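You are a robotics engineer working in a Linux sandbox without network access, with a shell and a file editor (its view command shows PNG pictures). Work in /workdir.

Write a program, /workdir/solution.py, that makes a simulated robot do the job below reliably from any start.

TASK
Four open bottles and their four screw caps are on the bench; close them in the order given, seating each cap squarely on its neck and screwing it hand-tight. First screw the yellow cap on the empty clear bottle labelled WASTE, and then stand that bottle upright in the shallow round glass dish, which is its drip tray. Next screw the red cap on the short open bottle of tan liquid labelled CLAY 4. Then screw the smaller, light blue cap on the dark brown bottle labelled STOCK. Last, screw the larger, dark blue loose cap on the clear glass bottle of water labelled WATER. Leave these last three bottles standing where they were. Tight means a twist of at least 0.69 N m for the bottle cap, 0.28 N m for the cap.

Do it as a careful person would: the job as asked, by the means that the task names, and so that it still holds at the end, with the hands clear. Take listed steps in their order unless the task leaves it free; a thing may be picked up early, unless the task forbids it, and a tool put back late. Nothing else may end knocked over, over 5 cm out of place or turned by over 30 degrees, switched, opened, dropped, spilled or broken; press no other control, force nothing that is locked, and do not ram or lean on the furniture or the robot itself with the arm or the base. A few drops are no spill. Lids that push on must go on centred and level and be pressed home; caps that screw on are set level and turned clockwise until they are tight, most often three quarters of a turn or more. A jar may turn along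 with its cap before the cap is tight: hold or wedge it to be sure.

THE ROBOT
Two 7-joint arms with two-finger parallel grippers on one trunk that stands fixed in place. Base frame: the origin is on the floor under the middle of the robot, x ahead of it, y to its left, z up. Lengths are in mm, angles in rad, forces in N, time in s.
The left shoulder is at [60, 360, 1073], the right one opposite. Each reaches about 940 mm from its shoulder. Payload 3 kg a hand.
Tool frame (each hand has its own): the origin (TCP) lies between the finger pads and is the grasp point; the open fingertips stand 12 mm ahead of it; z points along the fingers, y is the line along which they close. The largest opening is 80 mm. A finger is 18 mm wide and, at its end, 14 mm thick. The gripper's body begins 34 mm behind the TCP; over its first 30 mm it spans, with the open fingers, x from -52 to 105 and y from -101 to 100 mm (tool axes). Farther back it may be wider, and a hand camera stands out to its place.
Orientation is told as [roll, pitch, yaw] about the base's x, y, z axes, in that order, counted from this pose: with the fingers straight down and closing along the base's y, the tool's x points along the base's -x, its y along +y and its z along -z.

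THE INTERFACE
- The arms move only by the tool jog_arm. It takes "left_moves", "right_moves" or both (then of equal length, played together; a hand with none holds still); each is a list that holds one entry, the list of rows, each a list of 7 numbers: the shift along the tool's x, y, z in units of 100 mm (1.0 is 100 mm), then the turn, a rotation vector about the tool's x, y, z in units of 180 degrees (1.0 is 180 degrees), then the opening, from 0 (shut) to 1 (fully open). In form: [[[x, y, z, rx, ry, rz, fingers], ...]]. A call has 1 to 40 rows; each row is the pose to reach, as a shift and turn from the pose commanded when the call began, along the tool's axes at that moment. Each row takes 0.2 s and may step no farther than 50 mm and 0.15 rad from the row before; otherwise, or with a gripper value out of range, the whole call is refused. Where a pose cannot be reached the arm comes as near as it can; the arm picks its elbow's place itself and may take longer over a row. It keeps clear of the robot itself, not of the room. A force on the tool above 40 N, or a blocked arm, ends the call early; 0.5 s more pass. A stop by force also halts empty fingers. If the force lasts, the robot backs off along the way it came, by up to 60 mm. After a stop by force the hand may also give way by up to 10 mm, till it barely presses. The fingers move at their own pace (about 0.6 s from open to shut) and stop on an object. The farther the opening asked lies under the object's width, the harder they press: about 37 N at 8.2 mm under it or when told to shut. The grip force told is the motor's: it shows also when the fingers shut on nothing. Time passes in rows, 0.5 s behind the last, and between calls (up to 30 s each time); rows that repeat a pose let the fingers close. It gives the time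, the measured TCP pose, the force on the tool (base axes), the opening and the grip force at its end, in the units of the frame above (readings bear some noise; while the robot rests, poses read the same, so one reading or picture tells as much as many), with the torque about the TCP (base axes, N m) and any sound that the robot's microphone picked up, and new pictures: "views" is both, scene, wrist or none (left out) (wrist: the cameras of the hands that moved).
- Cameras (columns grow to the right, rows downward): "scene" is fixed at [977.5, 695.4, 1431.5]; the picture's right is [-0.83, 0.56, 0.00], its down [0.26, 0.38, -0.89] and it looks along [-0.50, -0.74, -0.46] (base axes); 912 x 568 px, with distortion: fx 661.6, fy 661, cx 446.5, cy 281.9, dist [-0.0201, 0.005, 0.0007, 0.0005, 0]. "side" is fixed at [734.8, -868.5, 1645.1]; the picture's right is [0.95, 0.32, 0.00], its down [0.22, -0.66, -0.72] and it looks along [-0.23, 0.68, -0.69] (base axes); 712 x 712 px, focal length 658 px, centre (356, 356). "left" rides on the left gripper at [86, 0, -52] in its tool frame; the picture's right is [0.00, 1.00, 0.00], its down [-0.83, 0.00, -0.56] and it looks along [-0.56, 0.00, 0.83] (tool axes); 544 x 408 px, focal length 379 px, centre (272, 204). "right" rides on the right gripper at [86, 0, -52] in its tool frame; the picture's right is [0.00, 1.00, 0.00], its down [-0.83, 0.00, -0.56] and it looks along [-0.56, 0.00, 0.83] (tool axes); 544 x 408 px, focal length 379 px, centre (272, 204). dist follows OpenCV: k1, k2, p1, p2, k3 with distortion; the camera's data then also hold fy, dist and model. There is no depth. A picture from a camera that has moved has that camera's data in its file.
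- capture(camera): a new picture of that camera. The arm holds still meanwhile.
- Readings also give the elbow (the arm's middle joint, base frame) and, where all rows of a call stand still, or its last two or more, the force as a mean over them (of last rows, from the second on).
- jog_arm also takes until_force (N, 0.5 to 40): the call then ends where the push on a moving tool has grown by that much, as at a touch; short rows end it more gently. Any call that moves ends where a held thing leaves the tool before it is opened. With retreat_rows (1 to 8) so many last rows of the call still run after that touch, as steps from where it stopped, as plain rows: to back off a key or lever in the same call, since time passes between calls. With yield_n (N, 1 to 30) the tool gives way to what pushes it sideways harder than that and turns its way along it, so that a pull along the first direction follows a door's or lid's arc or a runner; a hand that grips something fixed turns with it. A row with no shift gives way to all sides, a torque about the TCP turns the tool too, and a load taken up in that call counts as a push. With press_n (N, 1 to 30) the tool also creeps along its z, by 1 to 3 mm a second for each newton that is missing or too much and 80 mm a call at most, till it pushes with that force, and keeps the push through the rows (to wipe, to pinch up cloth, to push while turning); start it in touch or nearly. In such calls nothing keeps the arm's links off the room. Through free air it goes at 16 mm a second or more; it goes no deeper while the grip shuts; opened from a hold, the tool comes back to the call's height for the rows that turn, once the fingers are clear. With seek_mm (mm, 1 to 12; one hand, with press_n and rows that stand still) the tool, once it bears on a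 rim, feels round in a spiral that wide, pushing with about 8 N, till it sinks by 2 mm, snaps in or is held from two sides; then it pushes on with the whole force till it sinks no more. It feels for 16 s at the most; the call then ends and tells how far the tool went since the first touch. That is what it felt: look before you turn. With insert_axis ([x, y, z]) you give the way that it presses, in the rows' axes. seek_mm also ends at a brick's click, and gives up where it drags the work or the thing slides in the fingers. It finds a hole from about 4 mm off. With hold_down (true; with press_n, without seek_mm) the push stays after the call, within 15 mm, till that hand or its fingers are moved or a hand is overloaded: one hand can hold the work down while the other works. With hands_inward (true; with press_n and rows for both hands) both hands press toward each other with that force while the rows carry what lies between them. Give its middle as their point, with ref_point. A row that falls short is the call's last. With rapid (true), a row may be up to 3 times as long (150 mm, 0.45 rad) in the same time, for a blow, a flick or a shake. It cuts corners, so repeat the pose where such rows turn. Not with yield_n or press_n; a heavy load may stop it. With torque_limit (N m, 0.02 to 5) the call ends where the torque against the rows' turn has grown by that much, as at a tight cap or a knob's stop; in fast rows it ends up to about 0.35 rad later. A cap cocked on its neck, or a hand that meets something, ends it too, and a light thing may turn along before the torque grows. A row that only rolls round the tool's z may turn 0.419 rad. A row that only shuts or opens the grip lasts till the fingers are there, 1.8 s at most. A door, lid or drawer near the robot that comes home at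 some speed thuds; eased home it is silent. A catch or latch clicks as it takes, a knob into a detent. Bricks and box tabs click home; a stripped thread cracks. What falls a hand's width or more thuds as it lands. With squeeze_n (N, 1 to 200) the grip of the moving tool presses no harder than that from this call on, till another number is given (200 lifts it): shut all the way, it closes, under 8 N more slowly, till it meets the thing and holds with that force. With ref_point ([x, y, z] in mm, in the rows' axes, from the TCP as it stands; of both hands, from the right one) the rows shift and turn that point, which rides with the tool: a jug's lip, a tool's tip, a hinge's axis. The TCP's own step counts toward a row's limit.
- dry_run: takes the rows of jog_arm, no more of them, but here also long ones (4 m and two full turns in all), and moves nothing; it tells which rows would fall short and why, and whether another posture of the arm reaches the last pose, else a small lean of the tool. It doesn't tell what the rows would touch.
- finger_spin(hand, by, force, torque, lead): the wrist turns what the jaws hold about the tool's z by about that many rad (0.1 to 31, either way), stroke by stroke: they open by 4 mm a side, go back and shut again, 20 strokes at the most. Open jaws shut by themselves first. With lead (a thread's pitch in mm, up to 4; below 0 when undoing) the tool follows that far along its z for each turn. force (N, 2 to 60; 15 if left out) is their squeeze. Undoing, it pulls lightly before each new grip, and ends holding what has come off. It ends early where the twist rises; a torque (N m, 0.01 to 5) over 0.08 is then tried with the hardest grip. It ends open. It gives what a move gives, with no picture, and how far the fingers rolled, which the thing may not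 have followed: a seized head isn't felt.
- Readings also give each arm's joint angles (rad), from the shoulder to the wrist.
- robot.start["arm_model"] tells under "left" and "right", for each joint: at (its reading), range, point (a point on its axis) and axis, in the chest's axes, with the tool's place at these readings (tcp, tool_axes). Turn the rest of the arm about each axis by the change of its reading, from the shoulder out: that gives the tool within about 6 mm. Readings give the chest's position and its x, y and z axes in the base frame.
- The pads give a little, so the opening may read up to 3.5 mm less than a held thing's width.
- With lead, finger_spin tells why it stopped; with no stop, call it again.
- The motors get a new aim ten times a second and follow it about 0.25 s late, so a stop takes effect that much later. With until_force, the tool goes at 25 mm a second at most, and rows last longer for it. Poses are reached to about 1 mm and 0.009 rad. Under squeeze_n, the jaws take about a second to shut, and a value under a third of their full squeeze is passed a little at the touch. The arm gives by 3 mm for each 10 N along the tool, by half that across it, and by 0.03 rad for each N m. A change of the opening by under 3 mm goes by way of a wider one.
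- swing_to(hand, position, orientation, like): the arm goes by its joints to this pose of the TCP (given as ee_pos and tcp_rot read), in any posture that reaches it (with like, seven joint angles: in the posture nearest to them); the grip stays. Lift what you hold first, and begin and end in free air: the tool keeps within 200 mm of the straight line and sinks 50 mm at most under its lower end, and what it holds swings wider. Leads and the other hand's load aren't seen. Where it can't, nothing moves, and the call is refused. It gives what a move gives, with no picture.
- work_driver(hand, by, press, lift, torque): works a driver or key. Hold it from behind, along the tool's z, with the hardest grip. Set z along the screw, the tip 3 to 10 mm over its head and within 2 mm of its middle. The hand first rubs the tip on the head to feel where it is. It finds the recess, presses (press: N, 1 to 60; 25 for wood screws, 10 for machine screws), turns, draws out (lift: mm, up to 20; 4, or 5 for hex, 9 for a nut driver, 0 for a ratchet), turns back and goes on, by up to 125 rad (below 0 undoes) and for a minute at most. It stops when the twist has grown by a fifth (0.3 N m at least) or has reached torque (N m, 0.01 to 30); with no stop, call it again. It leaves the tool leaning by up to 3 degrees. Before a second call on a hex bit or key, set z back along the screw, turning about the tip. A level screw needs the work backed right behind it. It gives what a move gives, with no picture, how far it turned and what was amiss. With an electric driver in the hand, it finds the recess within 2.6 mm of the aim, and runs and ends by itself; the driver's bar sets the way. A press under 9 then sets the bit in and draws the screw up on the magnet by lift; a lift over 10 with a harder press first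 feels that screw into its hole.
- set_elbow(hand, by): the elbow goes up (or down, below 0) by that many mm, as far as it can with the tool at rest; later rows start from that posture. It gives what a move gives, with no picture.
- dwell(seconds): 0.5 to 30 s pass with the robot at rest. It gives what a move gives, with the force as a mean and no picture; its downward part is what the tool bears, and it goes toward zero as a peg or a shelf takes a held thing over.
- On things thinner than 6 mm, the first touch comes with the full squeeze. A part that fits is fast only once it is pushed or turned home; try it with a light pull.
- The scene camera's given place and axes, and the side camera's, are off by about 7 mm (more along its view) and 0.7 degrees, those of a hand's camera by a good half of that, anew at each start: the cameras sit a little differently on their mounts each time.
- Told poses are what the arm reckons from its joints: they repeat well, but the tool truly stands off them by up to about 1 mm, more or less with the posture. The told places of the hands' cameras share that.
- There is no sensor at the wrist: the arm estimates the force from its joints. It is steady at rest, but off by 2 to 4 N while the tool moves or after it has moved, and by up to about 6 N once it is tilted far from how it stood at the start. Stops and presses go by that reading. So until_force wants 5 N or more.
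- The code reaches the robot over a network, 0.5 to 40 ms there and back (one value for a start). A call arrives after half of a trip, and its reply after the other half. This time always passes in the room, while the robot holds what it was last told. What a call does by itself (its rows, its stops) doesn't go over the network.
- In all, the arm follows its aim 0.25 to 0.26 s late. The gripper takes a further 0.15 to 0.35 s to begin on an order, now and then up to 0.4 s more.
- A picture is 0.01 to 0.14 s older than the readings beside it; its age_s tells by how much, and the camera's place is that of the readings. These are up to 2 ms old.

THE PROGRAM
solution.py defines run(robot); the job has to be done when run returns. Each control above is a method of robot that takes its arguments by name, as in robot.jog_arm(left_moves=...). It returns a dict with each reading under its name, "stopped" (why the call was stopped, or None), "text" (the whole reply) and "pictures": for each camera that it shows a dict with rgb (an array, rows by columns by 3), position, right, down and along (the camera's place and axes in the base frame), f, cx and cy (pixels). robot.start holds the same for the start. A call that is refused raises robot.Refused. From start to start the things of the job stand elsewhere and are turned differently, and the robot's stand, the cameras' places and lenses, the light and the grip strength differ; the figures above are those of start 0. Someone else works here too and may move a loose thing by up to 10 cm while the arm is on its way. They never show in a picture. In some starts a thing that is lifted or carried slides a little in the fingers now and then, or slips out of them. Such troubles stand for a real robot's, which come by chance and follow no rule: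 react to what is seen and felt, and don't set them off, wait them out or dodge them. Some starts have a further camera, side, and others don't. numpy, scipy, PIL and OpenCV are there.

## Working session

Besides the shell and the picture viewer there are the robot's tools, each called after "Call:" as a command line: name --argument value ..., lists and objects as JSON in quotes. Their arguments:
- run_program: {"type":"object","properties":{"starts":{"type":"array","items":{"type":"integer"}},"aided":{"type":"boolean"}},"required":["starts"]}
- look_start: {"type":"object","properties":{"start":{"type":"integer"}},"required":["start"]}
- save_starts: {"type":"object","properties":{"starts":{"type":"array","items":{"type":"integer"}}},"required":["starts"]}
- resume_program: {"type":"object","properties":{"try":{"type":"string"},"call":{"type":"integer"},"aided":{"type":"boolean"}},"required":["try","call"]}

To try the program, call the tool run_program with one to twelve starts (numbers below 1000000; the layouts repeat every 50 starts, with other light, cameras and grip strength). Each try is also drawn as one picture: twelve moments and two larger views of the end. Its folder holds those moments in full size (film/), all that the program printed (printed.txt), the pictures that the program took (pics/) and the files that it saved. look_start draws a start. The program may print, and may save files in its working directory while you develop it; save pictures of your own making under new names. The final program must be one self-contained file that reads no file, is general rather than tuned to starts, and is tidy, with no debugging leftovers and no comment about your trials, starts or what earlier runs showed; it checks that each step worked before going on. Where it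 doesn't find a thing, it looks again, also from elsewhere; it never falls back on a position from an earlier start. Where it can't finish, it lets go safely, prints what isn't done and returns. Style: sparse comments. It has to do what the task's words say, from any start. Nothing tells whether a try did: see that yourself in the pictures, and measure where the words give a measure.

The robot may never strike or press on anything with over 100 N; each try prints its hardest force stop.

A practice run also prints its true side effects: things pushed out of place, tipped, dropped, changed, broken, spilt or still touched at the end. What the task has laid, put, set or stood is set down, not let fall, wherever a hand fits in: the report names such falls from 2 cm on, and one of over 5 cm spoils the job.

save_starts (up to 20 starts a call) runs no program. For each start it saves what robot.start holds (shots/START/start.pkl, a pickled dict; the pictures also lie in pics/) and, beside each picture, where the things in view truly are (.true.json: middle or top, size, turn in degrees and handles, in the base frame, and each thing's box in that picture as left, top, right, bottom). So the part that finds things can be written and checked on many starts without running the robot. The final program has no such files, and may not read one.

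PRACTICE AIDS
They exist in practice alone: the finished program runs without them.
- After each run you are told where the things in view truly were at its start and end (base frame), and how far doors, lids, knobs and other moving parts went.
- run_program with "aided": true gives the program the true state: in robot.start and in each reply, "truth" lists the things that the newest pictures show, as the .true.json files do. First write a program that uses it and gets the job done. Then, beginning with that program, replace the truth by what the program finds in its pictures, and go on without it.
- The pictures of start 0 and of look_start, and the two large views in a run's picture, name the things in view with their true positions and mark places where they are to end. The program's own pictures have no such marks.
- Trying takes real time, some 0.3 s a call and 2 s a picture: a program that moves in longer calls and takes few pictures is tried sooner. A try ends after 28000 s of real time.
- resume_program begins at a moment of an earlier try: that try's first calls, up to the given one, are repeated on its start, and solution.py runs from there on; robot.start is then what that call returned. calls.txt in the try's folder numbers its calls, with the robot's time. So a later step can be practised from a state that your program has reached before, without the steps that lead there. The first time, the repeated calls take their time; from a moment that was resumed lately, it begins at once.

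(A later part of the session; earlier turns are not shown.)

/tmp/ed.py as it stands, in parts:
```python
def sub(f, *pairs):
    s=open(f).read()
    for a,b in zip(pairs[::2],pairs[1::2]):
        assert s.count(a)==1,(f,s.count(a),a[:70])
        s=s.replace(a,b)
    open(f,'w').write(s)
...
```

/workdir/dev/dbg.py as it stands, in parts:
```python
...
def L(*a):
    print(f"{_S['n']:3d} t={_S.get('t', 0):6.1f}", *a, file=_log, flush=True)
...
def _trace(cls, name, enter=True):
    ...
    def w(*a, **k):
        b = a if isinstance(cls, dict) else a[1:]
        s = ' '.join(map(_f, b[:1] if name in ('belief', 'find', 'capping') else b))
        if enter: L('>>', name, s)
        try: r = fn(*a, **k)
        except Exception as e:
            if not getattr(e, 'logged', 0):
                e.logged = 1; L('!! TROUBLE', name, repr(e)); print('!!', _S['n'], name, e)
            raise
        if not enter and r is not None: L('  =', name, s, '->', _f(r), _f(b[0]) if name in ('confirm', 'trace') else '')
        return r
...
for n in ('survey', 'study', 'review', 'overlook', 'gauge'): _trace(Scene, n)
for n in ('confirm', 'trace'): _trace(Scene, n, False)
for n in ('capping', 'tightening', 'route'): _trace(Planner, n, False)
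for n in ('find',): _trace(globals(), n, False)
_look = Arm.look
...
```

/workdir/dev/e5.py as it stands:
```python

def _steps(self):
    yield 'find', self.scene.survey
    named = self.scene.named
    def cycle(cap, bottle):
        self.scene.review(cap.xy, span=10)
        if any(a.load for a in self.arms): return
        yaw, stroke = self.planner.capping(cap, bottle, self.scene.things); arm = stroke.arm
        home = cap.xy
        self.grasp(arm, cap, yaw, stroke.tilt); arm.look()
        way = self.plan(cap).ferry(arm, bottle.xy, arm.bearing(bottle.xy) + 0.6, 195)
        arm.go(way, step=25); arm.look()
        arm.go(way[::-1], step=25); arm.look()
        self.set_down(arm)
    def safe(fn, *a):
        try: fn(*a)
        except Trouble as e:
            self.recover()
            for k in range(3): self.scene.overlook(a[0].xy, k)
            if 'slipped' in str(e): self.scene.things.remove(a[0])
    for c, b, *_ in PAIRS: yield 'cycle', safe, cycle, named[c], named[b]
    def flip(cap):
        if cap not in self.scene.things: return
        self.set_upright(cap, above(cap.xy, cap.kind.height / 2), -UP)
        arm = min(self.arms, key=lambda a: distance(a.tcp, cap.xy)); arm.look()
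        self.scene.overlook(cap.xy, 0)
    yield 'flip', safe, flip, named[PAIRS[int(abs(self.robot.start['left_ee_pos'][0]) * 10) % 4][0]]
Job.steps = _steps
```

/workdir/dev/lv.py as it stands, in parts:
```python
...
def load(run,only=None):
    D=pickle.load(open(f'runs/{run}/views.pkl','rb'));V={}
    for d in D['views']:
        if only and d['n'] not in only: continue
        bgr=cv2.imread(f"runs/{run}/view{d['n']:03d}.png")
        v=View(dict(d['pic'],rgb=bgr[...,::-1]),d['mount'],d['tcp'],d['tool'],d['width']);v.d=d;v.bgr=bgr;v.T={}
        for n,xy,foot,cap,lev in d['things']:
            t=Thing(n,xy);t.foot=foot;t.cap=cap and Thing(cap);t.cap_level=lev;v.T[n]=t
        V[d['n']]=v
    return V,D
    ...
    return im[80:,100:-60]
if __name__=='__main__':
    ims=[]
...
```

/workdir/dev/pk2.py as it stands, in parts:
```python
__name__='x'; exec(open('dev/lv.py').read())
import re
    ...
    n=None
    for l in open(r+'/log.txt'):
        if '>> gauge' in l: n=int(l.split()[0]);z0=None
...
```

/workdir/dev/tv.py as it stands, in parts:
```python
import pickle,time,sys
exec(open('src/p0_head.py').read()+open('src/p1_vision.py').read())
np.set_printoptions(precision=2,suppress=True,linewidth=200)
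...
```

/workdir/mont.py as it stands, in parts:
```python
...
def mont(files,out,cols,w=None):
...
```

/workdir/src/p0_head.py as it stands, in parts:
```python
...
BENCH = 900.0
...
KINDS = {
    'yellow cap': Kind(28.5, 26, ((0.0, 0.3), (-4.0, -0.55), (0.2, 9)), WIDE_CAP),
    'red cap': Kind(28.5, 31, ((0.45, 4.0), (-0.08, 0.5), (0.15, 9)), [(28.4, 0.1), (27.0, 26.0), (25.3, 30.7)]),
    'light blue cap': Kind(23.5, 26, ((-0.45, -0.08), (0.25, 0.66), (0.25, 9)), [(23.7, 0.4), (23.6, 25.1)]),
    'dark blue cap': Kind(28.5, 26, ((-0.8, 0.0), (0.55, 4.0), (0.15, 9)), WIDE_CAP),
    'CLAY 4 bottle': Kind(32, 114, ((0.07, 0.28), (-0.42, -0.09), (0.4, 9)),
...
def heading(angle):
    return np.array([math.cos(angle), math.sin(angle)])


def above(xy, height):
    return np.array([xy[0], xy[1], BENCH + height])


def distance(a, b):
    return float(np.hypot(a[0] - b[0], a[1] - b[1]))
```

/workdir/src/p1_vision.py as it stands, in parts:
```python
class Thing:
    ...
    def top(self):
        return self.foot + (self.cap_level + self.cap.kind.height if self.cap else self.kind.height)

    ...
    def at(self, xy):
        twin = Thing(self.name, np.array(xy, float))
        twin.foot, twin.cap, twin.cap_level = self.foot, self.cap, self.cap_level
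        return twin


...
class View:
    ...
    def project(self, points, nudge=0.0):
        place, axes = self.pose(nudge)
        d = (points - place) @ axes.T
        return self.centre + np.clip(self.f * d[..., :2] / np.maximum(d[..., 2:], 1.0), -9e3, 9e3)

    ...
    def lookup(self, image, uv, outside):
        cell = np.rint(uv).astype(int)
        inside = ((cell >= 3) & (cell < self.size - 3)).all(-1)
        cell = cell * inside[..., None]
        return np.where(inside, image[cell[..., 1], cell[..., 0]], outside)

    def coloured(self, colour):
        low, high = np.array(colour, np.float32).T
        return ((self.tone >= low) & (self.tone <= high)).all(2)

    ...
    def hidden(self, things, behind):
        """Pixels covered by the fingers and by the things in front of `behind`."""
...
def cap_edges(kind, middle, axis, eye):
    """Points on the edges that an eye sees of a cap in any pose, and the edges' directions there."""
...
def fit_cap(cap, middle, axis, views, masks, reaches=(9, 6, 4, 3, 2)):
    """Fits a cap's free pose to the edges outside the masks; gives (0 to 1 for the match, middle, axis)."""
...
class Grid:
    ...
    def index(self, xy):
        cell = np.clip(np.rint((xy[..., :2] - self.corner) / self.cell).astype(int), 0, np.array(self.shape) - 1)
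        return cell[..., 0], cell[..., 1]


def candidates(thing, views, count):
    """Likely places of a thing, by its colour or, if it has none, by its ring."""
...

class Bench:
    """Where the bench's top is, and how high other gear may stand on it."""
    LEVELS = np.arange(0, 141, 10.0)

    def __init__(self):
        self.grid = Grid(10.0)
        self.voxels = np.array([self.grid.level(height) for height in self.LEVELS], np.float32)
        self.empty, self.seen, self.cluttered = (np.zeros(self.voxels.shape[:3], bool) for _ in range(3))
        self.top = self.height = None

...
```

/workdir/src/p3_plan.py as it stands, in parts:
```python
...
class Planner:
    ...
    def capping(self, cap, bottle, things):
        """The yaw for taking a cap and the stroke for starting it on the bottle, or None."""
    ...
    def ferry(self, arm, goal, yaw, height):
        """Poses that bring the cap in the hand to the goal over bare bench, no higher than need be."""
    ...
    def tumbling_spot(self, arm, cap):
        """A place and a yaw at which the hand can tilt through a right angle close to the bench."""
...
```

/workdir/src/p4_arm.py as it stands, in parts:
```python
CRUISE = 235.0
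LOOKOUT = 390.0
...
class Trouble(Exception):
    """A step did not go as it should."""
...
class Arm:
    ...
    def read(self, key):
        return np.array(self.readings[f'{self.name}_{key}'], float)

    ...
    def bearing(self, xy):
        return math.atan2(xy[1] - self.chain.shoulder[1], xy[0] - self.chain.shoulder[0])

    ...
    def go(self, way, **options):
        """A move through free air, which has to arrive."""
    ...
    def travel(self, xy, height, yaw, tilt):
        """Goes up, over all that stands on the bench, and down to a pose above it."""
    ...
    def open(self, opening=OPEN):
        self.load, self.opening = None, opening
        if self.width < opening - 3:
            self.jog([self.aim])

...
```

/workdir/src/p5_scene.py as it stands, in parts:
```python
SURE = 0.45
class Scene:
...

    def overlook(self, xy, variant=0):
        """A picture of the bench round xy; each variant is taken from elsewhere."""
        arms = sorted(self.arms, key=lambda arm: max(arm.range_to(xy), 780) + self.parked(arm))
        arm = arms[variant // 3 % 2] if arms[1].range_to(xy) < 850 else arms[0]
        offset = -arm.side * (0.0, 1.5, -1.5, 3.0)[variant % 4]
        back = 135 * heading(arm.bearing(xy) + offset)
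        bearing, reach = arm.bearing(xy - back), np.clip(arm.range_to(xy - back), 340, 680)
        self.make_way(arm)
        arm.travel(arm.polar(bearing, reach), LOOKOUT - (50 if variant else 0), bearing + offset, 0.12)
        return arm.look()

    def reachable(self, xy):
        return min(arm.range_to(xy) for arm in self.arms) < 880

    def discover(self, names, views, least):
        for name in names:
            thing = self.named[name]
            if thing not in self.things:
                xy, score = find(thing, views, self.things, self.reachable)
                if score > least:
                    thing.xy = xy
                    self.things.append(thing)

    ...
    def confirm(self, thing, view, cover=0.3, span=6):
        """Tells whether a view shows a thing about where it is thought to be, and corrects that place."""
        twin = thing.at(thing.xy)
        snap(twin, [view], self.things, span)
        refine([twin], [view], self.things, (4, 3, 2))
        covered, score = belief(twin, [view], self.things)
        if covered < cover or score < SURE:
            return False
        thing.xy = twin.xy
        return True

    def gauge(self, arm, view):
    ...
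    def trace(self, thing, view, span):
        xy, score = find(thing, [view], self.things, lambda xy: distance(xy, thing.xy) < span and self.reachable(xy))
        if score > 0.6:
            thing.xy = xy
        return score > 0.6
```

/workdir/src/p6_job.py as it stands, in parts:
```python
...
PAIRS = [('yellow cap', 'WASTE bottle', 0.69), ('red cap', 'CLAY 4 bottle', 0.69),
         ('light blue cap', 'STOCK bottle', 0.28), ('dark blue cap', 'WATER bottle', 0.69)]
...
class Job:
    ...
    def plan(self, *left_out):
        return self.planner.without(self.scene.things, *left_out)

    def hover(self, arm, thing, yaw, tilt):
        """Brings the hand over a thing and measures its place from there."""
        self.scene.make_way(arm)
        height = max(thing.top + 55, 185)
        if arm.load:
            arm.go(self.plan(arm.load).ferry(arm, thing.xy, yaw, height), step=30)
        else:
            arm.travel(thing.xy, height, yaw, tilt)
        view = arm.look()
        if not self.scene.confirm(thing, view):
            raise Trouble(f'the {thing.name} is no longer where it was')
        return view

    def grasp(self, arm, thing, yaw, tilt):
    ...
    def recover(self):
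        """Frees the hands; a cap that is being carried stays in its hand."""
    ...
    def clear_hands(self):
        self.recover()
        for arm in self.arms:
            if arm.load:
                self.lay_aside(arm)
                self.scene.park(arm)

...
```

View /workdir/v/m.png

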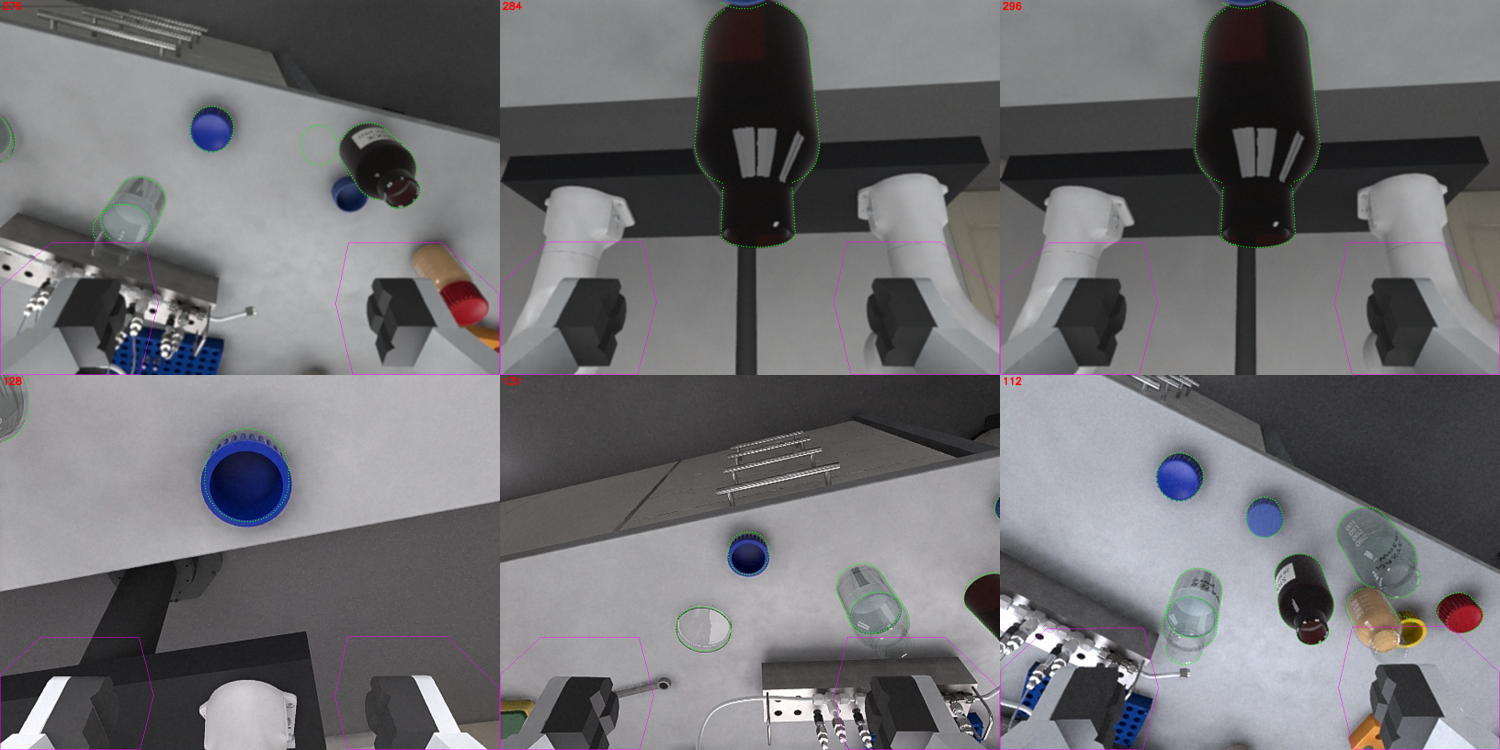

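```bash
cd /workdir && cat dev/ed.py && cp -r src /tmp/src_before_fallen && python3 - <<'EOF'
exec(open('dev/ed.py').read())
sub('src/p1_vision.py','''class Bench:
''','''def find_fallen(cap, places, views, others):
    """The best supported (match, middle, axis) of a cap that lies anyhow near one of the places."""
    best = (0.0, None, None)
    for x, y, level in places:
        twin = cap.at((x, y))
        twin.foot = level
        masks = [view.hidden(others, twin) for view in views]
        colours = [view.coloured(cap.kind.colour) for view in views]
        for lean, count in ((0, 1), (math.pi, 1), (math.pi / 2, 12), (0.7, 6), (math.pi - 0.7, 6)):
            for angle in np.arange(count) * 2 * math.pi / count:
                axis = np.r_[math.sin(lean) * heading(angle), math.cos(lean)]
                middle = above((x, y), level + cap.kind.radius * math.sin(lean) + cap.kind.height / 2 * abs(axis[2]))
                match, middle, axis = fit_cap(cap, middle, axis, views, masks, (14, 10, 7, 5, 3, 2))
                inner = middle + 0.6 * (cap_edges(cap.kind, middle, axis, views[-1].eye)[0] - middle)
                shown = np.concatenate([v.lookup(colour, v.project(inner), False)[v.lookup(mask, v.project(inner), 1) == 0]
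                                        for v, mask, colour in zip(views, masks, colours)])
                match *= min(shown.sum() / (0.5 * len(shown) + 1), 1)
                if match > best[0]:
                    best = (match, middle, axis)
    return best


class Bench:
''')
sub('src/p5_scene.py','''    def overlook(self, xy, variant=0):''','''    def overlook(self, xy, variant=0, height=None):''',
'''        back = 135 * heading(arm.bearing(xy) + offset)
''','''        height = height or LOOKOUT - (50 if variant else 0)
        back = min(0.4 * height, 135) * heading(arm.bearing(xy) + offset)
''',
'''LOOKOUT - (50 if variant else 0), bearing + offset, 0.12)''','''height, bearing + offset, 0.12)''',
'''        """Tells whether a view shows a thing about where it is thought to be, and corrects that place."""''',
'''        """Tells whether a thing is about where it is thought to be, and corrects that place; None if out of view."""''',
'''        if covered < cover or score < SURE:
            return False
        thing.xy = twin.xy
        return True
''','''        if covered < cover:
            return None
        if score >= SURE:
            thing.xy = twin.xy
        return score >= SURE
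''')
open('src/p5_scene.py','a').write('''
    def seek_fallen(self, cap):
        """Finds a cap that has slipped out, however it lies; gives its middle and the way that its top points."""
        others = [thing for thing in self.things if thing is not cap]
        necks = [(*t.xy, t.top - 10) for t in others if t.kind.neck and not t.cap and distance(t.xy, cap.xy) < 90]
        views = [self.overlook(cap.xy)]
        for look in range(1, 12):
            views.append(self.overlook(cap.xy + 250 * heading(look * 0.75 * math.pi) * (look > 3), look))
            places = [(*xy, 0.0) for xy in candidates(cap, views[-4:], 12) if self.on_bench(xy)][:3]
            match, middle, _ = find_fallen(cap, places + necks, views[-4:], others)
            if match > 0.15:
                close = [self.overlook(middle[:2], variant, CRUISE) for variant in (2, 0, 1, 7)]
                place = (*middle[:2], max(middle[2] - BENCH - 22, 0))
                match, middle, axis = find_fallen(cap, [place], close, others)
                if match > 0.2:
                    return middle, axis
        raise Trouble(f'the {cap.name} is nowhere to be seen')
''')
sub('src/p5_scene.py','''    def discover(self''','''    def on_bench(self, xy):
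        return self.reachable(xy) and self.bench.top[self.bench.grid.index(xy)]

    def discover(self''','''< span and self.reachable(xy))''','''< span and self.on_bench(xy))''')
sub('src/p6_job.py','''            arm.travel(thing.xy, height, yaw, tilt)
        view = arm.look()
        if not self.scene.confirm(thing, view):''','''            back = (height - thing.top + 20) * math.tan(0.28 - tilt) - 100
            arm.travel(thing.xy - max(back, 0) * heading(yaw), height, yaw, tilt)
        view = arm.look()
        if self.scene.confirm(thing, view) is False:''')
sub('dev/dbg.py',"for n in ('find',): _trace","for n in ('find', 'find_fallen'): _trace","('belief', 'find', 'capping')","('belief', 'find', 'capping', 'find_fallen')","for n in ('confirm', 'trace'):","for n in ('confirm', 'trace', 'seek_fallen'):")
open('dev/e6.py','w').write('''

def _steps(self):
    yield 'find', self.scene.survey
    named = self.scene.named
    rng = np.random.default_rng(int(abs(self.robot.start['left_ee_pos'][0]) * 10))
    def drop(cap, bottle):
        yaw, stroke = self.planner.capping(cap, bottle, self.scene.things); arm = stroke.arm
        spot = self.plan(cap).tumbling_spot(arm, cap); L('spot', spot)
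        self.grasp(arm, cap, yaw, stroke.tilt)
        if spot and rng.random() < 0.6:
            arm.go(self.plan(cap).ferry(arm, *spot, rng.uniform(45, 90)), step=25)
            arm.lean(0.95)
        else:
            xy = bottle.xy + rng.uniform(0, 70) * heading(rng.uniform(-1.5, 1.5))
            arm.go(self.plan(cap).ferry(arm, xy, arm.bearing(xy), 180), step=25)
            arm.lean(rng.uniform(-0.3, 0.3))
        arm.open(); cap.foot = 0.0
        self.recover()
        middle, axis = self.scene.seek_fallen(cap)
        cap.xy = middle[:2]
    def safe(fn, *a):
        try: fn(*a)
        except (Trouble, TypeError) as e:
            print(e); self.clear_hands()
    for c, b, *_ in PAIRS: yield 'cycle', safe, drop, named[c], named[b]
Job.steps = _steps
''')
EOF
./build.sh dbg e6
```

```text
def sub(f, *pairs):
    s=open(f).read()
    for a,b in zip(pairs[::2],pairs[1::2]):
        assert s.count(a)==1,(f,s.count(a),a[:70])
        s=s.replace(a,b)
    open(f,'w').write(s)
def between(f,a,b,new):
    s=open(f).read(); i=s.index(a); j=s.index(b,i+1) if b else len(s)
    open(f,'w').write(s[:i]+new+s[j:])
1809 solution.py
```

Call:
run_program --starts '[1,3,4,5,7,24]' --aided true

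```text
start 1: the program ran to its end; ended at 298 s after 126 calls; force stops 0; side effects: water bottle/cap was dropped, not set down; bottle red/cap was dropped, not set down; stock bottle/cap was dropped, not set down; picture: runs/012_start1/film.png
truly, at the start (base frame, mm): waste bottle middle [613.0, 88.0, 970.0], turned -85.0 degrees; petri dish middle [638.0, -538.0, 907.0], turned 139.0 degrees; sample bottle middle [799.0, 155.0, 957.0], turned -99.0 degrees; lab bottle middle [686.0, -30.0, 968.0], turned -89.0 degrees; water bottle middle [725.0, -191.0, 970.0], turned 92.0 degrees; bottle cap middle [630.0, 230.0, 915.0], turned -90.0 degrees; bottle cap middle [620.0, -230.0, 913.0], turned -90.0 degrees; cap middle [620.0, -110.0, 913.0], turned -90.0 degrees; bottle cap middle [700.0, 310.0, 913.0], turned -90.0 degrees; long capillary tube middle [873.0, -396.0, 1072.0]; medium capillary tube middle [900.0, -280.0, 1072.0]; green capillary tube middle [884.0, -343.0, 1037.0]; gas manifold middle [871.0, -265.0, 994.0], turned -90.0 degrees; tube cap middle [939.0, 270.0, 966.0], turned -90.0 degrees; vial head middle [911.0, -297.0, 1000.0], turned -90.0 degrees; vial head middle [897.0, -357.0, 995.0], turned -90.0 degrees
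truly, at the end (base frame, mm): waste bottle middle [613.0, 88.0, 970.0], turned -85.0 degrees; petri dish middle [638.0, -538.0, 907.0], turned 139.0 degrees; sample bottle middle [799.0, 155.0, 957.0], turned -99.0 degrees; lab bottle middle [686.0, -30.0, 968.0], turned -89.0 degrees; water bottle middle [725.0, -191.0, 970.0], turned 92.0 degrees
truly, parts that move: centrifuge mains switch turns from -12 (shut) to 12 (open) degrees: -12 at the start, -12 to -12 on the way, -12 at the end; centrifuge stop button slides from 0 (shut) to 3 (open) mm: -0 at the start, -0 to -0 on the way, -0 at the end; centrifuge start button slides from 0 (shut) to 3 (open) mm: -0 at the start, -0 to -0 on the way, -0 at the end; centrifuge lid turns from 0 (shut) to 100 (open) degrees: -0 at the start, -0 to -0 on the way, -0 at the end; top drawer slides from 0 (shut) to 475 (open) mm: 0 at the start, 0 to 0 on the way, 0 at the end
All four bottles are closed.
real 369 s, cpu 18 s, calls 126, views 44

start 3: the program ran to its end; ended at 468 s after 180 calls; force stops 0; side effects: waste bottle/cap on the floor; waste bottle/cap was dropped, not set down; water bottle/cap was dropped, not set down; stock bottle/cap was dropped, not set down; picture: runs/012_start3/film.png
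truly, at the start (base frame, mm): waste bottle middle [656.0, 136.0, 970.0], turned -172.0 degrees; petri dish middle [613.0, -544.0, 907.0], turned 124.0 degrees; sample bottle middle [749.0, 102.0, 957.0], turned 3.0 degrees; lab bottle middle [707.0, -15.0, 968.0], turned -173.0 degrees; water bottle middle [727.0, -188.0, 970.0], turned 11.0 degrees; bottle cap middle [620.0, -230.0, 913.0], turned -90.0 degrees; bottle cap middle [630.0, 230.0, 915.0], turned -90.0 degrees; long capillary tube middle [873.0, -396.0, 1072.0]; bottle cap middle [700.0, 310.0, 913.0], turned -90.0 degrees; medium capillary tube middle [900.0, -280.0, 1072.0]; green capillary tube middle [884.0, -343.0, 1037.0]; cap middle [620.0, -110.0, 913.0], turned -90.0 degrees; gas manifold middle [871.0, -265.0, 994.0], turned -90.0 degrees; vial head middle [897.0, -357.0, 995.0], turned -90.0 degrees; vial head middle [886.0, -418.0, 995.0], turned -90.0 degrees; vial head middle [911.0, -297.0, 1000.0], turned -90.0 degrees
truly, at the end (base frame, mm): waste bottle middle [656.0, 136.0, 970.0], turned -172.0 degrees; petri dish middle [613.0, -544.0, 907.0], turned 124.0 degrees; sample bottle middle [749.0, 102.0, 957.0], turned 3.0 degrees; lab bottle middle [707.0, -15.0, 968.0], turned -173.0 degrees; water bottle middle [727.0, -188.0, 970.0], turned 11.0 degrees
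truly, parts that move: centrifuge mains switch turns from -12 (shut) to 12 (open) degrees: -12 at the start, -12 to -12 on the way, -12 at the end; centrifuge start button slides from 0 (shut) to 3 (open) mm: -0 at the start, -0 to -0 on the way, -0 at the end; centrifuge stop button slides from 0 (shut) to 3 (open) mm: -0 at the start, -0 to -0 on the way, -0 at the end; centrifuge lid turns from 0 (shut) to 100 (open) degrees: -0 at the start, -0 to -0 on the way, -0 at the end; top drawer slides from 0 (shut) to 475 (open) mm: 0 at the start, 0 to 0 on the way, 0 at the end
!! 83 seek_fallen the yellow cap is nowhere to be seen
the yellow cap is nowhere to be seen
!! 154 seek_fallen the light blue cap is nowhere to be seen
the light blue cap is nowhere to be seen
All four bottles are closed.
real 525 s, cpu 37 s, calls 180, views 56

start 4: the program ran to its end; ended at 369 s after 152 calls; force stops 0; side effects: waste bottle/cap on the floor; water bottle/cap was dropped, not set down; waste bottle/cap was dropped, not set down; stock bottle/cap was dropped, not set down; picture: runs/012_start4/film.png
truly, at the start (base frame, mm): waste bottle middle [658.0, 177.0, 970.0], turned 102.0 degrees; petri dish middle [624.0, -310.0, 907.0], turned -105.0 degrees; sample bottle middle [787.0, 195.0, 957.0], turned 119.0 degrees; lab bottle middle [740.0, 15.0, 968.0], turned 27.0 degrees; water bottle middle [753.0, -89.0, 970.0], turned -100.0 degrees; long capillary tube middle [873.0, -346.0, 1072.0]; medium capillary tube middle [900.0, -230.0, 1072.0]; bottle cap middle [620.0, -180.0, 913.0], turned -90.0 degrees; bottle cap middle [630.0, 280.0, 915.0], turned -90.0 degrees; green capillary tube middle [884.0, -293.0, 1037.0]; gas manifold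 middle [871.0, -215.0, 994.0], turned -90.0 degrees; cap middle [620.0, -60.0, 913.0], turned -90.0 degrees; vial head middle [911.0, -247.0, 1000.0], turned -90.0 degrees; vial head middle [897.0, -307.0, 995.0], turned -90.0 degrees; vial head middle [919.0, -183.0, 998.0], turned -90.0 degrees; vial head middle [886.0, -368.0, 995.0], turned -90.0 degrees
truly, at the end (base frame, mm): waste bottle middle [658.0, 177.0, 970.0], turned 102.0 degrees; petri dish middle [624.0, -310.0, 907.0], turned -105.0 degrees; sample bottle middle [787.0, 195.0, 957.0], turned 119.0 degrees; lab bottle middle [740.0, 15.0, 968.0], turned 27.0 degrees; water bottle middle [753.0, -89.0, 970.0], turned -100.0 degrees
truly, parts that move: centrifuge mains switch turns from -12 (shut) to 12 (open) degrees: -12 at the start, -12 to -12 on the way, -12 at the end; centrifuge stop button slides from 0 (shut) to 3 (open) mm: -0 at the start, -0 to -0 on the way, -0 at the end; centrifuge start button slides from 0 (shut) to 3 (open) mm: -0 at the start, -0 to -0 on the way, -0 at the end; centrifuge lid turns from 0 (shut) to 100 (open) degrees: -0 at the start, -0 to -0 on the way, -0 at the end; top drawer slides from 0 (shut) to 475 (open) mm: 0 at the start, 0 to 0 on the way, 0 at the end
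!! 81 seek_fallen the yellow cap is nowhere to be seen
the yellow cap is nowhere to be seen
All four bottles are closed.
real 445 s, cpu 26 s, calls 152, views 50

start 5: the program ran to its end; ended at 425 s after 189 calls; force stops 0; side effects: bottle red/cap on the floor; bottle red/cap was dropped, not set down; water bottle/cap was dropped, not set down; stock bottle/cap was dropped, not set down; picture: runs/012_start5/film.png
truly, at the start (base frame, mm): waste bottle middle [645.0, 111.0, 970.0], turned -162.0 degrees; petri dish middle [703.0, -551.0, 907.0], turned 54.0 degrees; sample bottle middle [766.0, 97.0, 957.0], turned 8.0 degrees; lab bottle middle [633.0, -24.0, 968.0], turned 110.0 degrees; water bottle middle [660.0, -364.0, 970.0], turned -148.0 degrees; bottle cap middle [630.0, 230.0, 915.0], turned -90.0 degrees; bottle cap middle [700.0, 310.0, 913.0], turned -90.0 degrees; tube cap middle [939.0, 270.0, 966.0], turned -90.0 degrees; tube cap middle [939.0, 310.0, 966.0], turned -90.0 degrees; tube cap middle [939.0, 350.0, 966.0], turned -90.0 degrees; bottle cap middle [620.0, -230.0, 913.0], turned -90.0 degrees; sample tube middle [939.0, 270.0, 936.0], turned -90.0 degrees; sample tube middle [939.0, 310.0, 936.0], turned -90.0 degrees; tube stand middle [920.0, 330.0, 915.0], turned -90.0 degrees; tube cap middle [939.0, 390.0, 966.0], turned -90.0 degrees; sample tube middle [939.0, 350.0, 936.0], turned -90.0 degrees
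truly, at the end (base frame, mm): waste bottle middle [645.0, 111.0, 970.0], turned -162.0 degrees; petri dish middle [703.0, -552.0, 907.0], turned 54.0 degrees; sample bottle middle [766.0, 97.0, 957.0], turned 8.0 degrees; lab bottle middle [671.0, 16.0, 968.0], turned 110.0 degrees; water bottle middle [660.0, -364.0, 970.0], turned -148.0 degrees
truly, parts that move: centrifuge mains switch turns from -12 (shut) to 12 (open) degrees: -12 at the start, -12 to -12 on the way, -12 at the end; centrifuge stop button slides from 0 (shut) to 3 (open) mm: -0 at the start, -0 to -0 on the way, -0 at the end; centrifuge start button slides from 0 (shut) to 3 (open) mm: -0 at the start, -0 to -0 on the way, -0 at the end; centrifuge lid turns from 0 (shut) to 100 (open) degrees: -0 at the start, -0 to -0 on the way, -0 at the end; top drawer slides from 0 (shut) to 475 (open) mm: 0 at the start, 0 to 0 on the way, 0 at the end
!! 137 seek_fallen the red cap is nowhere to be seen
the red cap is nowhere to be seen
All four bottles are closed.
real 494 s, cpu 36 s, calls 189, views 62

start 7: the program ran to its end; ended at 301 s after 129 calls; force stops 0; side effects: stock bottle/cap was dropped, not set down; water bottle/cap was dropped, not set down; bottle red/cap was dropped, not set down; picture: runs/012_start7/film.png
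truly, at the start (base frame, mm): waste bottle middle [542.0, -36.0, 970.0], turned 178.0 degrees; petri dish middle [655.0, -507.0, 907.0], turned -177.0 degrees; sample bottle middle [632.0, 81.0, 957.0], turned -120.0 degrees; lab bottle middle [728.0, -6.0, 968.0], turned -88.0 degrees; water bottle middle [663.0, -144.0, 970.0], turned -29.0 degrees; bottle cap middle [570.0, -280.0, 913.0], turned -90.0 degrees; bottle cap middle [580.0, 180.0, 915.0], turned -90.0 degrees; cap middle [570.0, -160.0, 913.0], turned -90.0 degrees; bottle cap middle [650.0, 260.0, 913.0], turned -90.0 degrees; medium capillary tube middle [850.0, -330.0, 1072.0]; long capillary tube middle [823.0, -446.0, 1072.0]; green capillary tube middle [834.0, -393.0, 1037.0]
truly, at the end (base frame, mm): waste bottle middle [542.0, -36.0, 970.0], turned 178.0 degrees; petri dish middle [655.0, -507.0, 907.0], turned -177.0 degrees; sample bottle middle [632.0, 81.0, 957.0], turned -120.0 degrees; lab bottle middle [728.0, -6.0, 968.0], turned -88.0 degrees; water bottle middle [663.0, -144.0, 970.0], turned -29.0 degrees
truly, parts that move: centrifuge mains switch turns from -12 (shut) to 12 (open) degrees: -12 at the start, -12 to -12 on the way, -12 at the end; centrifuge lid turns from 0 (shut) to 100 (open) degrees: -0 at the start, -0 to -0 on the way, -0 at the end; centrifuge stop button slides from 0 (shut) to 3 (open) mm: -0 at the start, -0 to -0 on the way, -0 at the end; centrifuge start button slides from 0 (shut) to 3 (open) mm: -0 at the start, -0 to -0 on the way, -0 at the end; top drawer slides from 0 (shut) to 475 (open) mm: 0 at the start, 0 to 0 on the way, 0 at the end
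All four bottles are closed.
real 378 s, cpu 19 s, calls 129, views 44

start 24: the program ran to its end; ended at 349 s after 144 calls; force stops 0; side effects: bottle red/cap was dropped, not set down; waste bottle/cap was dropped, not set down; stock bottle/cap was dropped, not set down; picture: runs/012_start24/film.png
truly, at the start (base frame, mm): waste bottle middle [665.0, 112.0, 970.0], turned 160.0 degrees; petri dish middle [657.0, -456.0, 907.0], turned -101.0 degrees; sample bottle middle [770.0, 150.0, 957.0], turned -90.0 degrees; lab bottle middle [702.0, -40.0, 968.0], turned -97.0 degrees; water bottle middle [745.0, -197.0, 970.0], turned 122.0 degrees; bottle cap middle [630.0, 230.0, 915.0], turned -90.0 degrees; bottle cap middle [620.0, -230.0, 913.0], turned -90.0 degrees; cap middle [620.0, -110.0, 913.0], turned -90.0 degrees; bottle cap middle [700.0, 310.0, 913.0], turned -90.0 degrees; medium capillary tube middle [900.0, -280.0, 1072.0]; long capillary tube middle [873.0, -396.0, 1072.0]; green capillary tube middle [884.0, -343.0, 1037.0]; gas manifold middle [871.0, -265.0, 994.0], turned -90.0 degrees
truly, at the end (base frame, mm): waste bottle middle [665.0, 112.0, 970.0], turned 160.0 degrees; petri dish middle [657.0, -456.0, 907.0], turned -101.0 degrees; sample bottle middle [770.0, 150.0, 957.0], turned -90.0 degrees; lab bottle middle [702.0, -40.0, 968.0], turned -97.0 degrees; water bottle middle [745.0, -197.0, 970.0], turned 122.0 degrees
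truly, parts that move: centrifuge mains switch turns from -12 (shut) to 12 (open) degrees: -12 at the start, -12 to -12 on the way, -12 at the end; centrifuge lid turns from 0 (shut) to 100 (open) degrees: -0 at the start, -0 to -0 on the way, -0 at the end; centrifuge stop button slides from 0 (shut) to 3 (open) mm: -0 at the start, -0 to -0 on the way, -0 at the end; top drawer slides from 0 (shut) to 475 (open) mm: 0 at the start, 0 to 0 on the way, 0 at the end
!! 98 seek_fallen the red cap is nowhere to be seen
the red cap is nowhere to be seen
All four bottles are closed.
real 419 s, cpu 30 s, calls 144, views 50
```

```bash
cd /workdir && cat > dev/fc.py <<'EOF'
import re,sys
exec(open('dev/lv.py').read().split("if __name__")[0])
def cases(prefix):
    for r in sorted(glob.glob(f'runs/{prefix}_*')):
        run=r[5:];log=open(r+'/log.txt').read().split('\n');D=pickle.load(open(r+'/views.pkl','rb'));ns=[d['n'] for d in D['views']]
        for l in log:
            m=re.match(r' *(\d+) t=.*= seek_fallen (.* cap)@.*-> \(\[(.*)\], \[(.*)\]\)',l)
            if m:
                n=int(m[1]);V,_=load(run,[k for k in ns if k<=n][-4:]);mid=np.array(m[3].split(),float);ax=np.array(m[4].split(),float)
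                T=[min([t for t in v.d['truth'] if t['name'] in('cap','bottle cap')] or [None],key=lambda t:t and distance(t['centre'],mid)) for v in V.values()]
                T=[t for t in T if t and distance(t['centre'],mid)<40]
                yield run,m[2],list(V.values()),mid,ax,T
if __name__=='__main__':
    ims=[]
    for run,name,views,mid,ax,T in cases(sys.argv[1]):
        print(run,name,views[-1].d['n'],mid,ax,T and (T[0]['centre'],T[-1]['centre'],T[-1]['tilt'],T[-1]['yaw']))
        for v in views:
            k=3;c=v.project(mid);im=cv2.warpAffine(v.bgr,np.array([[k,0,130-k*c[0]],[0,k,130-k*c[1]]]),(260,260),flags=cv2.INTER_CUBIC)
            for u in v.project(cap_edges(KINDS[name],mid,ax,v.eye)[0]): cv2.circle(im,tuple(int(x) for x in (u-c)*k+130.5),1,(0,255,0),-1)
            cv2.putText(im,f"{run[9:]}:{v.d['n']}",(3,18),0,.7,(0,0,255),2);ims.append(im)
    mont.mont(ims,'v/m.png',12,150)
EOF
OMP_NUM_THREADS=1 python3 dev/fc.py 012; grep -h "find_fallen\|TRUE.*cap" runs/012_start24/log.txt | awk '$1>55 && $1<100' | cut -c1-150; echo;  grep -h "find_fallen\|TRUE.*cap" runs/012_start3/log.txt | awk '$1>105 && $1<155' | cut -c1-150; grep -h " spot " runs/012_*/log.txt | grep -c None
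```

```text
012_start1 yellow cap 58 [629.21 368.05 926.72] [ 0.73 -0.69 -0.  ] ([629.0, 368.0, 927.0], [629.0, 368.0, 927.0], 90, -133.0)
012_start1 red cap 79 [684.12 420.98 914.99] [-0.  0. -1.] ([684.0, 421.0, 915.0], [684.0, 421.0, 915.0], 180, 136.0)
012_start1 light blue cap 101 [853.81  44.29 923.45] [-0.82 -0.57 -0.  ] ([853.0, 44.0, 924.0], [853.0, 44.0, 924.0], 90, -55.0)
012_start1 dark blue cap 124 [ 761.85 -339.76  911.46] [-0. -0. -1.] ([762.0, -339.0, 913.0], [762.0, -339.0, 913.0], 180, 153.0)
012_start24 yellow cap 58 [725.16 104.88 914.17] [-0.   -0.09  1.  ] ([728.0, 108.0, 914.0], [728.0, 108.0, 914.0], 177, 78.0)
012_start24 light blue cap 121 [817.84 -42.86 913.5 ] [0.04 0.   1.  ] ([818.0, -43.0, 913.0], [818.0, -43.0, 913.0], 0, -35.0)
012_start24 dark blue cap 142 [ 790.93 -102.13  916.34] [0.03 0.11 0.99] ([790.0, -104.0, 913.0], [790.0, -104.0, 913.0], 180, 124.0)
012_start3 red cap 106 [630.   310.15 926.83] [-0.64 -0.77  0.01] ([631.0, 311.0, 927.0], [631.0, 311.0, 927.0], 90, -40.0)
012_start3 dark blue cap 178 [819.8   90.69 911.86] [-0.01  0.01 -1.  ] ([820.0, 91.0, 913.0], [820.0, 91.0, 913.0], 180, -6.0)
012_start4 red cap 105 [621.87 357.97 927.23] [-0.57 -0.82  0.01] ([622.0, 359.0, 927.0], [622.0, 359.0, 927.0], 90, 145.0)
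012_start4 light blue cap 127 [784.19 -28.23 909.67] [-0.02 -0.03 -1.  ] ([783.0, -28.0, 913.0], [783.0, -28.0, 913.0], 180, 138.0)
012_start4 dark blue cap 150 [ 769.64 -308.26  911.84] [-0. -0. -1.] ([770.0, -307.0, 913.0], [770.0, -307.0, 913.0], 180, 126.0)
012_start5 yellow cap 60 [673.78 340.1  912.41] [-0.01  0.01 -1.  ] ([674.0, 340.0, 913.0], [674.0, 340.0, 913.0], 180, -114.0)
012_start5 light blue cap 163 [620.86 -50.79 913.94] [0.03 0.   1.  ] ([621.0, -51.0, 913.0], [621.0, -51.0, 913.0], 0, -105.0)
012_start5 dark blue cap 186 [ 829.13 -542.67  928.66] [-0.55 -0.2   0.81] ([824.0, -546.0, 913.0], [824.0, -546.0, 913.0], 180, 138.0)
012_start7 yellow cap 58 [647.38 267.7  911.82] [-0.01 -0.   -1.  ] ([647.0, 269.0, 913.0], [647.0, 269.0, 913.0], 180, -65.0)
012_start7 red cap 82 [837.48 409.43 915.76] [ 0. -0.  1.] ([837.0, 410.0, 915.0], [837.0, 410.0, 915.0], 0, -59.0)
012_start7 light blue cap 105 [ 837.95 -129.45  912.04] [-0.04  0.   -1.  ] ([838.0, -129.0, 913.0], [838.0, -129.0, 913.0], 180, 104.0)
012_start7 dark blue cap 127 [709.15 -82.98 927.57] [-0.08  1.    0.02] ([709.0, -83.0, 927.0], [709.0, -83.0, 927.0], 90, -175.0)
 58 t= 125.2   = find_fallen yellow cap@[720.91  96.98]^0.0 -> (0.33, [725.16 104.88 914.17], [-0.   -0.09  1.  ]) 
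 71 t= 157.2   = find_fallen red cap@[772.62 150.15]^0.0 -> (0.00, None, None) 
 73 t= 163.1   = find_fallen red cap@[772.62 150.15]^0.0 -> (0.00, None, None) 
 76 t= 172.2   = find_fallen red cap@[772.62 150.15]^0.0 -> (0.00, None, None) 
 80 t= 184.7   = find_fallen red cap@[772.62 150.15]^0.0 -> (0.00, None, None) 
 82 t= 189.4   = find_fallen red cap@[772.62 150.15]^0.0 -> (0.00, None, None) 
 85 t= 198.4   = find_fallen red cap@[772.62 150.15]^0.0 -> (0.00, None, None) 
 88 t= 208.5   = find_fallen red cap@[772.62 150.15]^0.0 -> (0.00, None, None) 
 91 t= 216.0   = find_fallen red cap@[772.62 150.15]^0.0 -> (0.00, None, None) 
 93 t= 219.8   = find_fallen red cap@[772.62 150.15]^0.0 -> (0.00, [809.43 574.68 923.94], [ 0.11 -0.58  0.8 ]) 
 95 t= 225.5   = find_fallen red cap@[772.62 150.15]^0.0 -> (0.01, [814.23 572.84 932.2 ], [-0.3   0.48  0.82]) 
 98 t= 234.6   = find_fallen red cap@[772.62 150.15]^0.0 -> (0.02, [815.24 573.49 931.84], [-0.33  0.46  0.82]) 

106 t= 254.1   = find_fallen red cap@[633.31 324.18]^0.0 -> (0.57, [630.   310.15 926.83], [-0.64 -0.77  0.01]) 
121 t= 293.7         TRUE cap (949.0, 39.0, 913.0) -177.0 180 [900.0, 926.0]
121 t= 293.7   = find_fallen light blue cap@[727.72  -7.67]^0.0 -> (0.11, [ 621.86 -228.    927.15], [-0.14  0.56 -0.82]) 
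123 t= 299.7   = find_fallen light blue cap@[727.72  -7.67]^0.0 -> (0.10, [ 621.6  -227.9   928.39], [ 0.14 -0.57  0.81]) 
127 t= 313.6   = find_fallen light blue cap@[727.72  -7.67]^0.0 -> (0.04, [ 623.55 -227.05  915.42], [-0.19 -0.9  -0.39]) 
131 t= 327.3   = find_fallen light blue cap@[727.72  -7.67]^0.0 -> (0.09, [ 607.98 -242.49  906.61], [-0.78 -0.62  0.05]) 
134 t= 337.2   = find_fallen light blue cap@[727.72  -7.67]^0.0 -> (0.03, [ 609.34 -217.57  924.1 ], [ 0.78 -0.63 -0.01]) 
137 t= 348.3   = find_fallen light blue cap@[727.72  -7.67]^0.0 -> (0.04, [ 623.09 -214.77  915.45], [ 0.58  0.8  -0.19]) 
140 t= 358.8   = find_fallen light blue cap@[727.72  -7.67]^0.0 -> (0.01, [ 620.84 -252.58  930.78], [-0.49 -0.13 -0.86]) 
144 t= 372.0   = find_fallen light blue cap@[727.72  -7.67]^0.0 -> (0.04, [ 623.44 -217.53  908.5 ], [0.12 0.99 0.03]) 
147 t= 380.7   = find_fallen light blue cap@[727.72  -7.67]^0.0 -> (0.04, [ 620.84 -226.21  924.88], [ 0.07  0.26 -0.96]) 
150 t= 389.6   = find_fallen light blue cap@[727.72  -7.67]^0.0 -> (0.03, [ 621.47 -223.72  931.01], [-0.69  0.09 -0.72]) 
154 t= 401.2   = find_fallen light blue cap@[727.72  -7.67]^0.0 -> (0.04, [ 621.47 -223.72  931.01], [-0.69  0.09 -0.72]) 
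13
```

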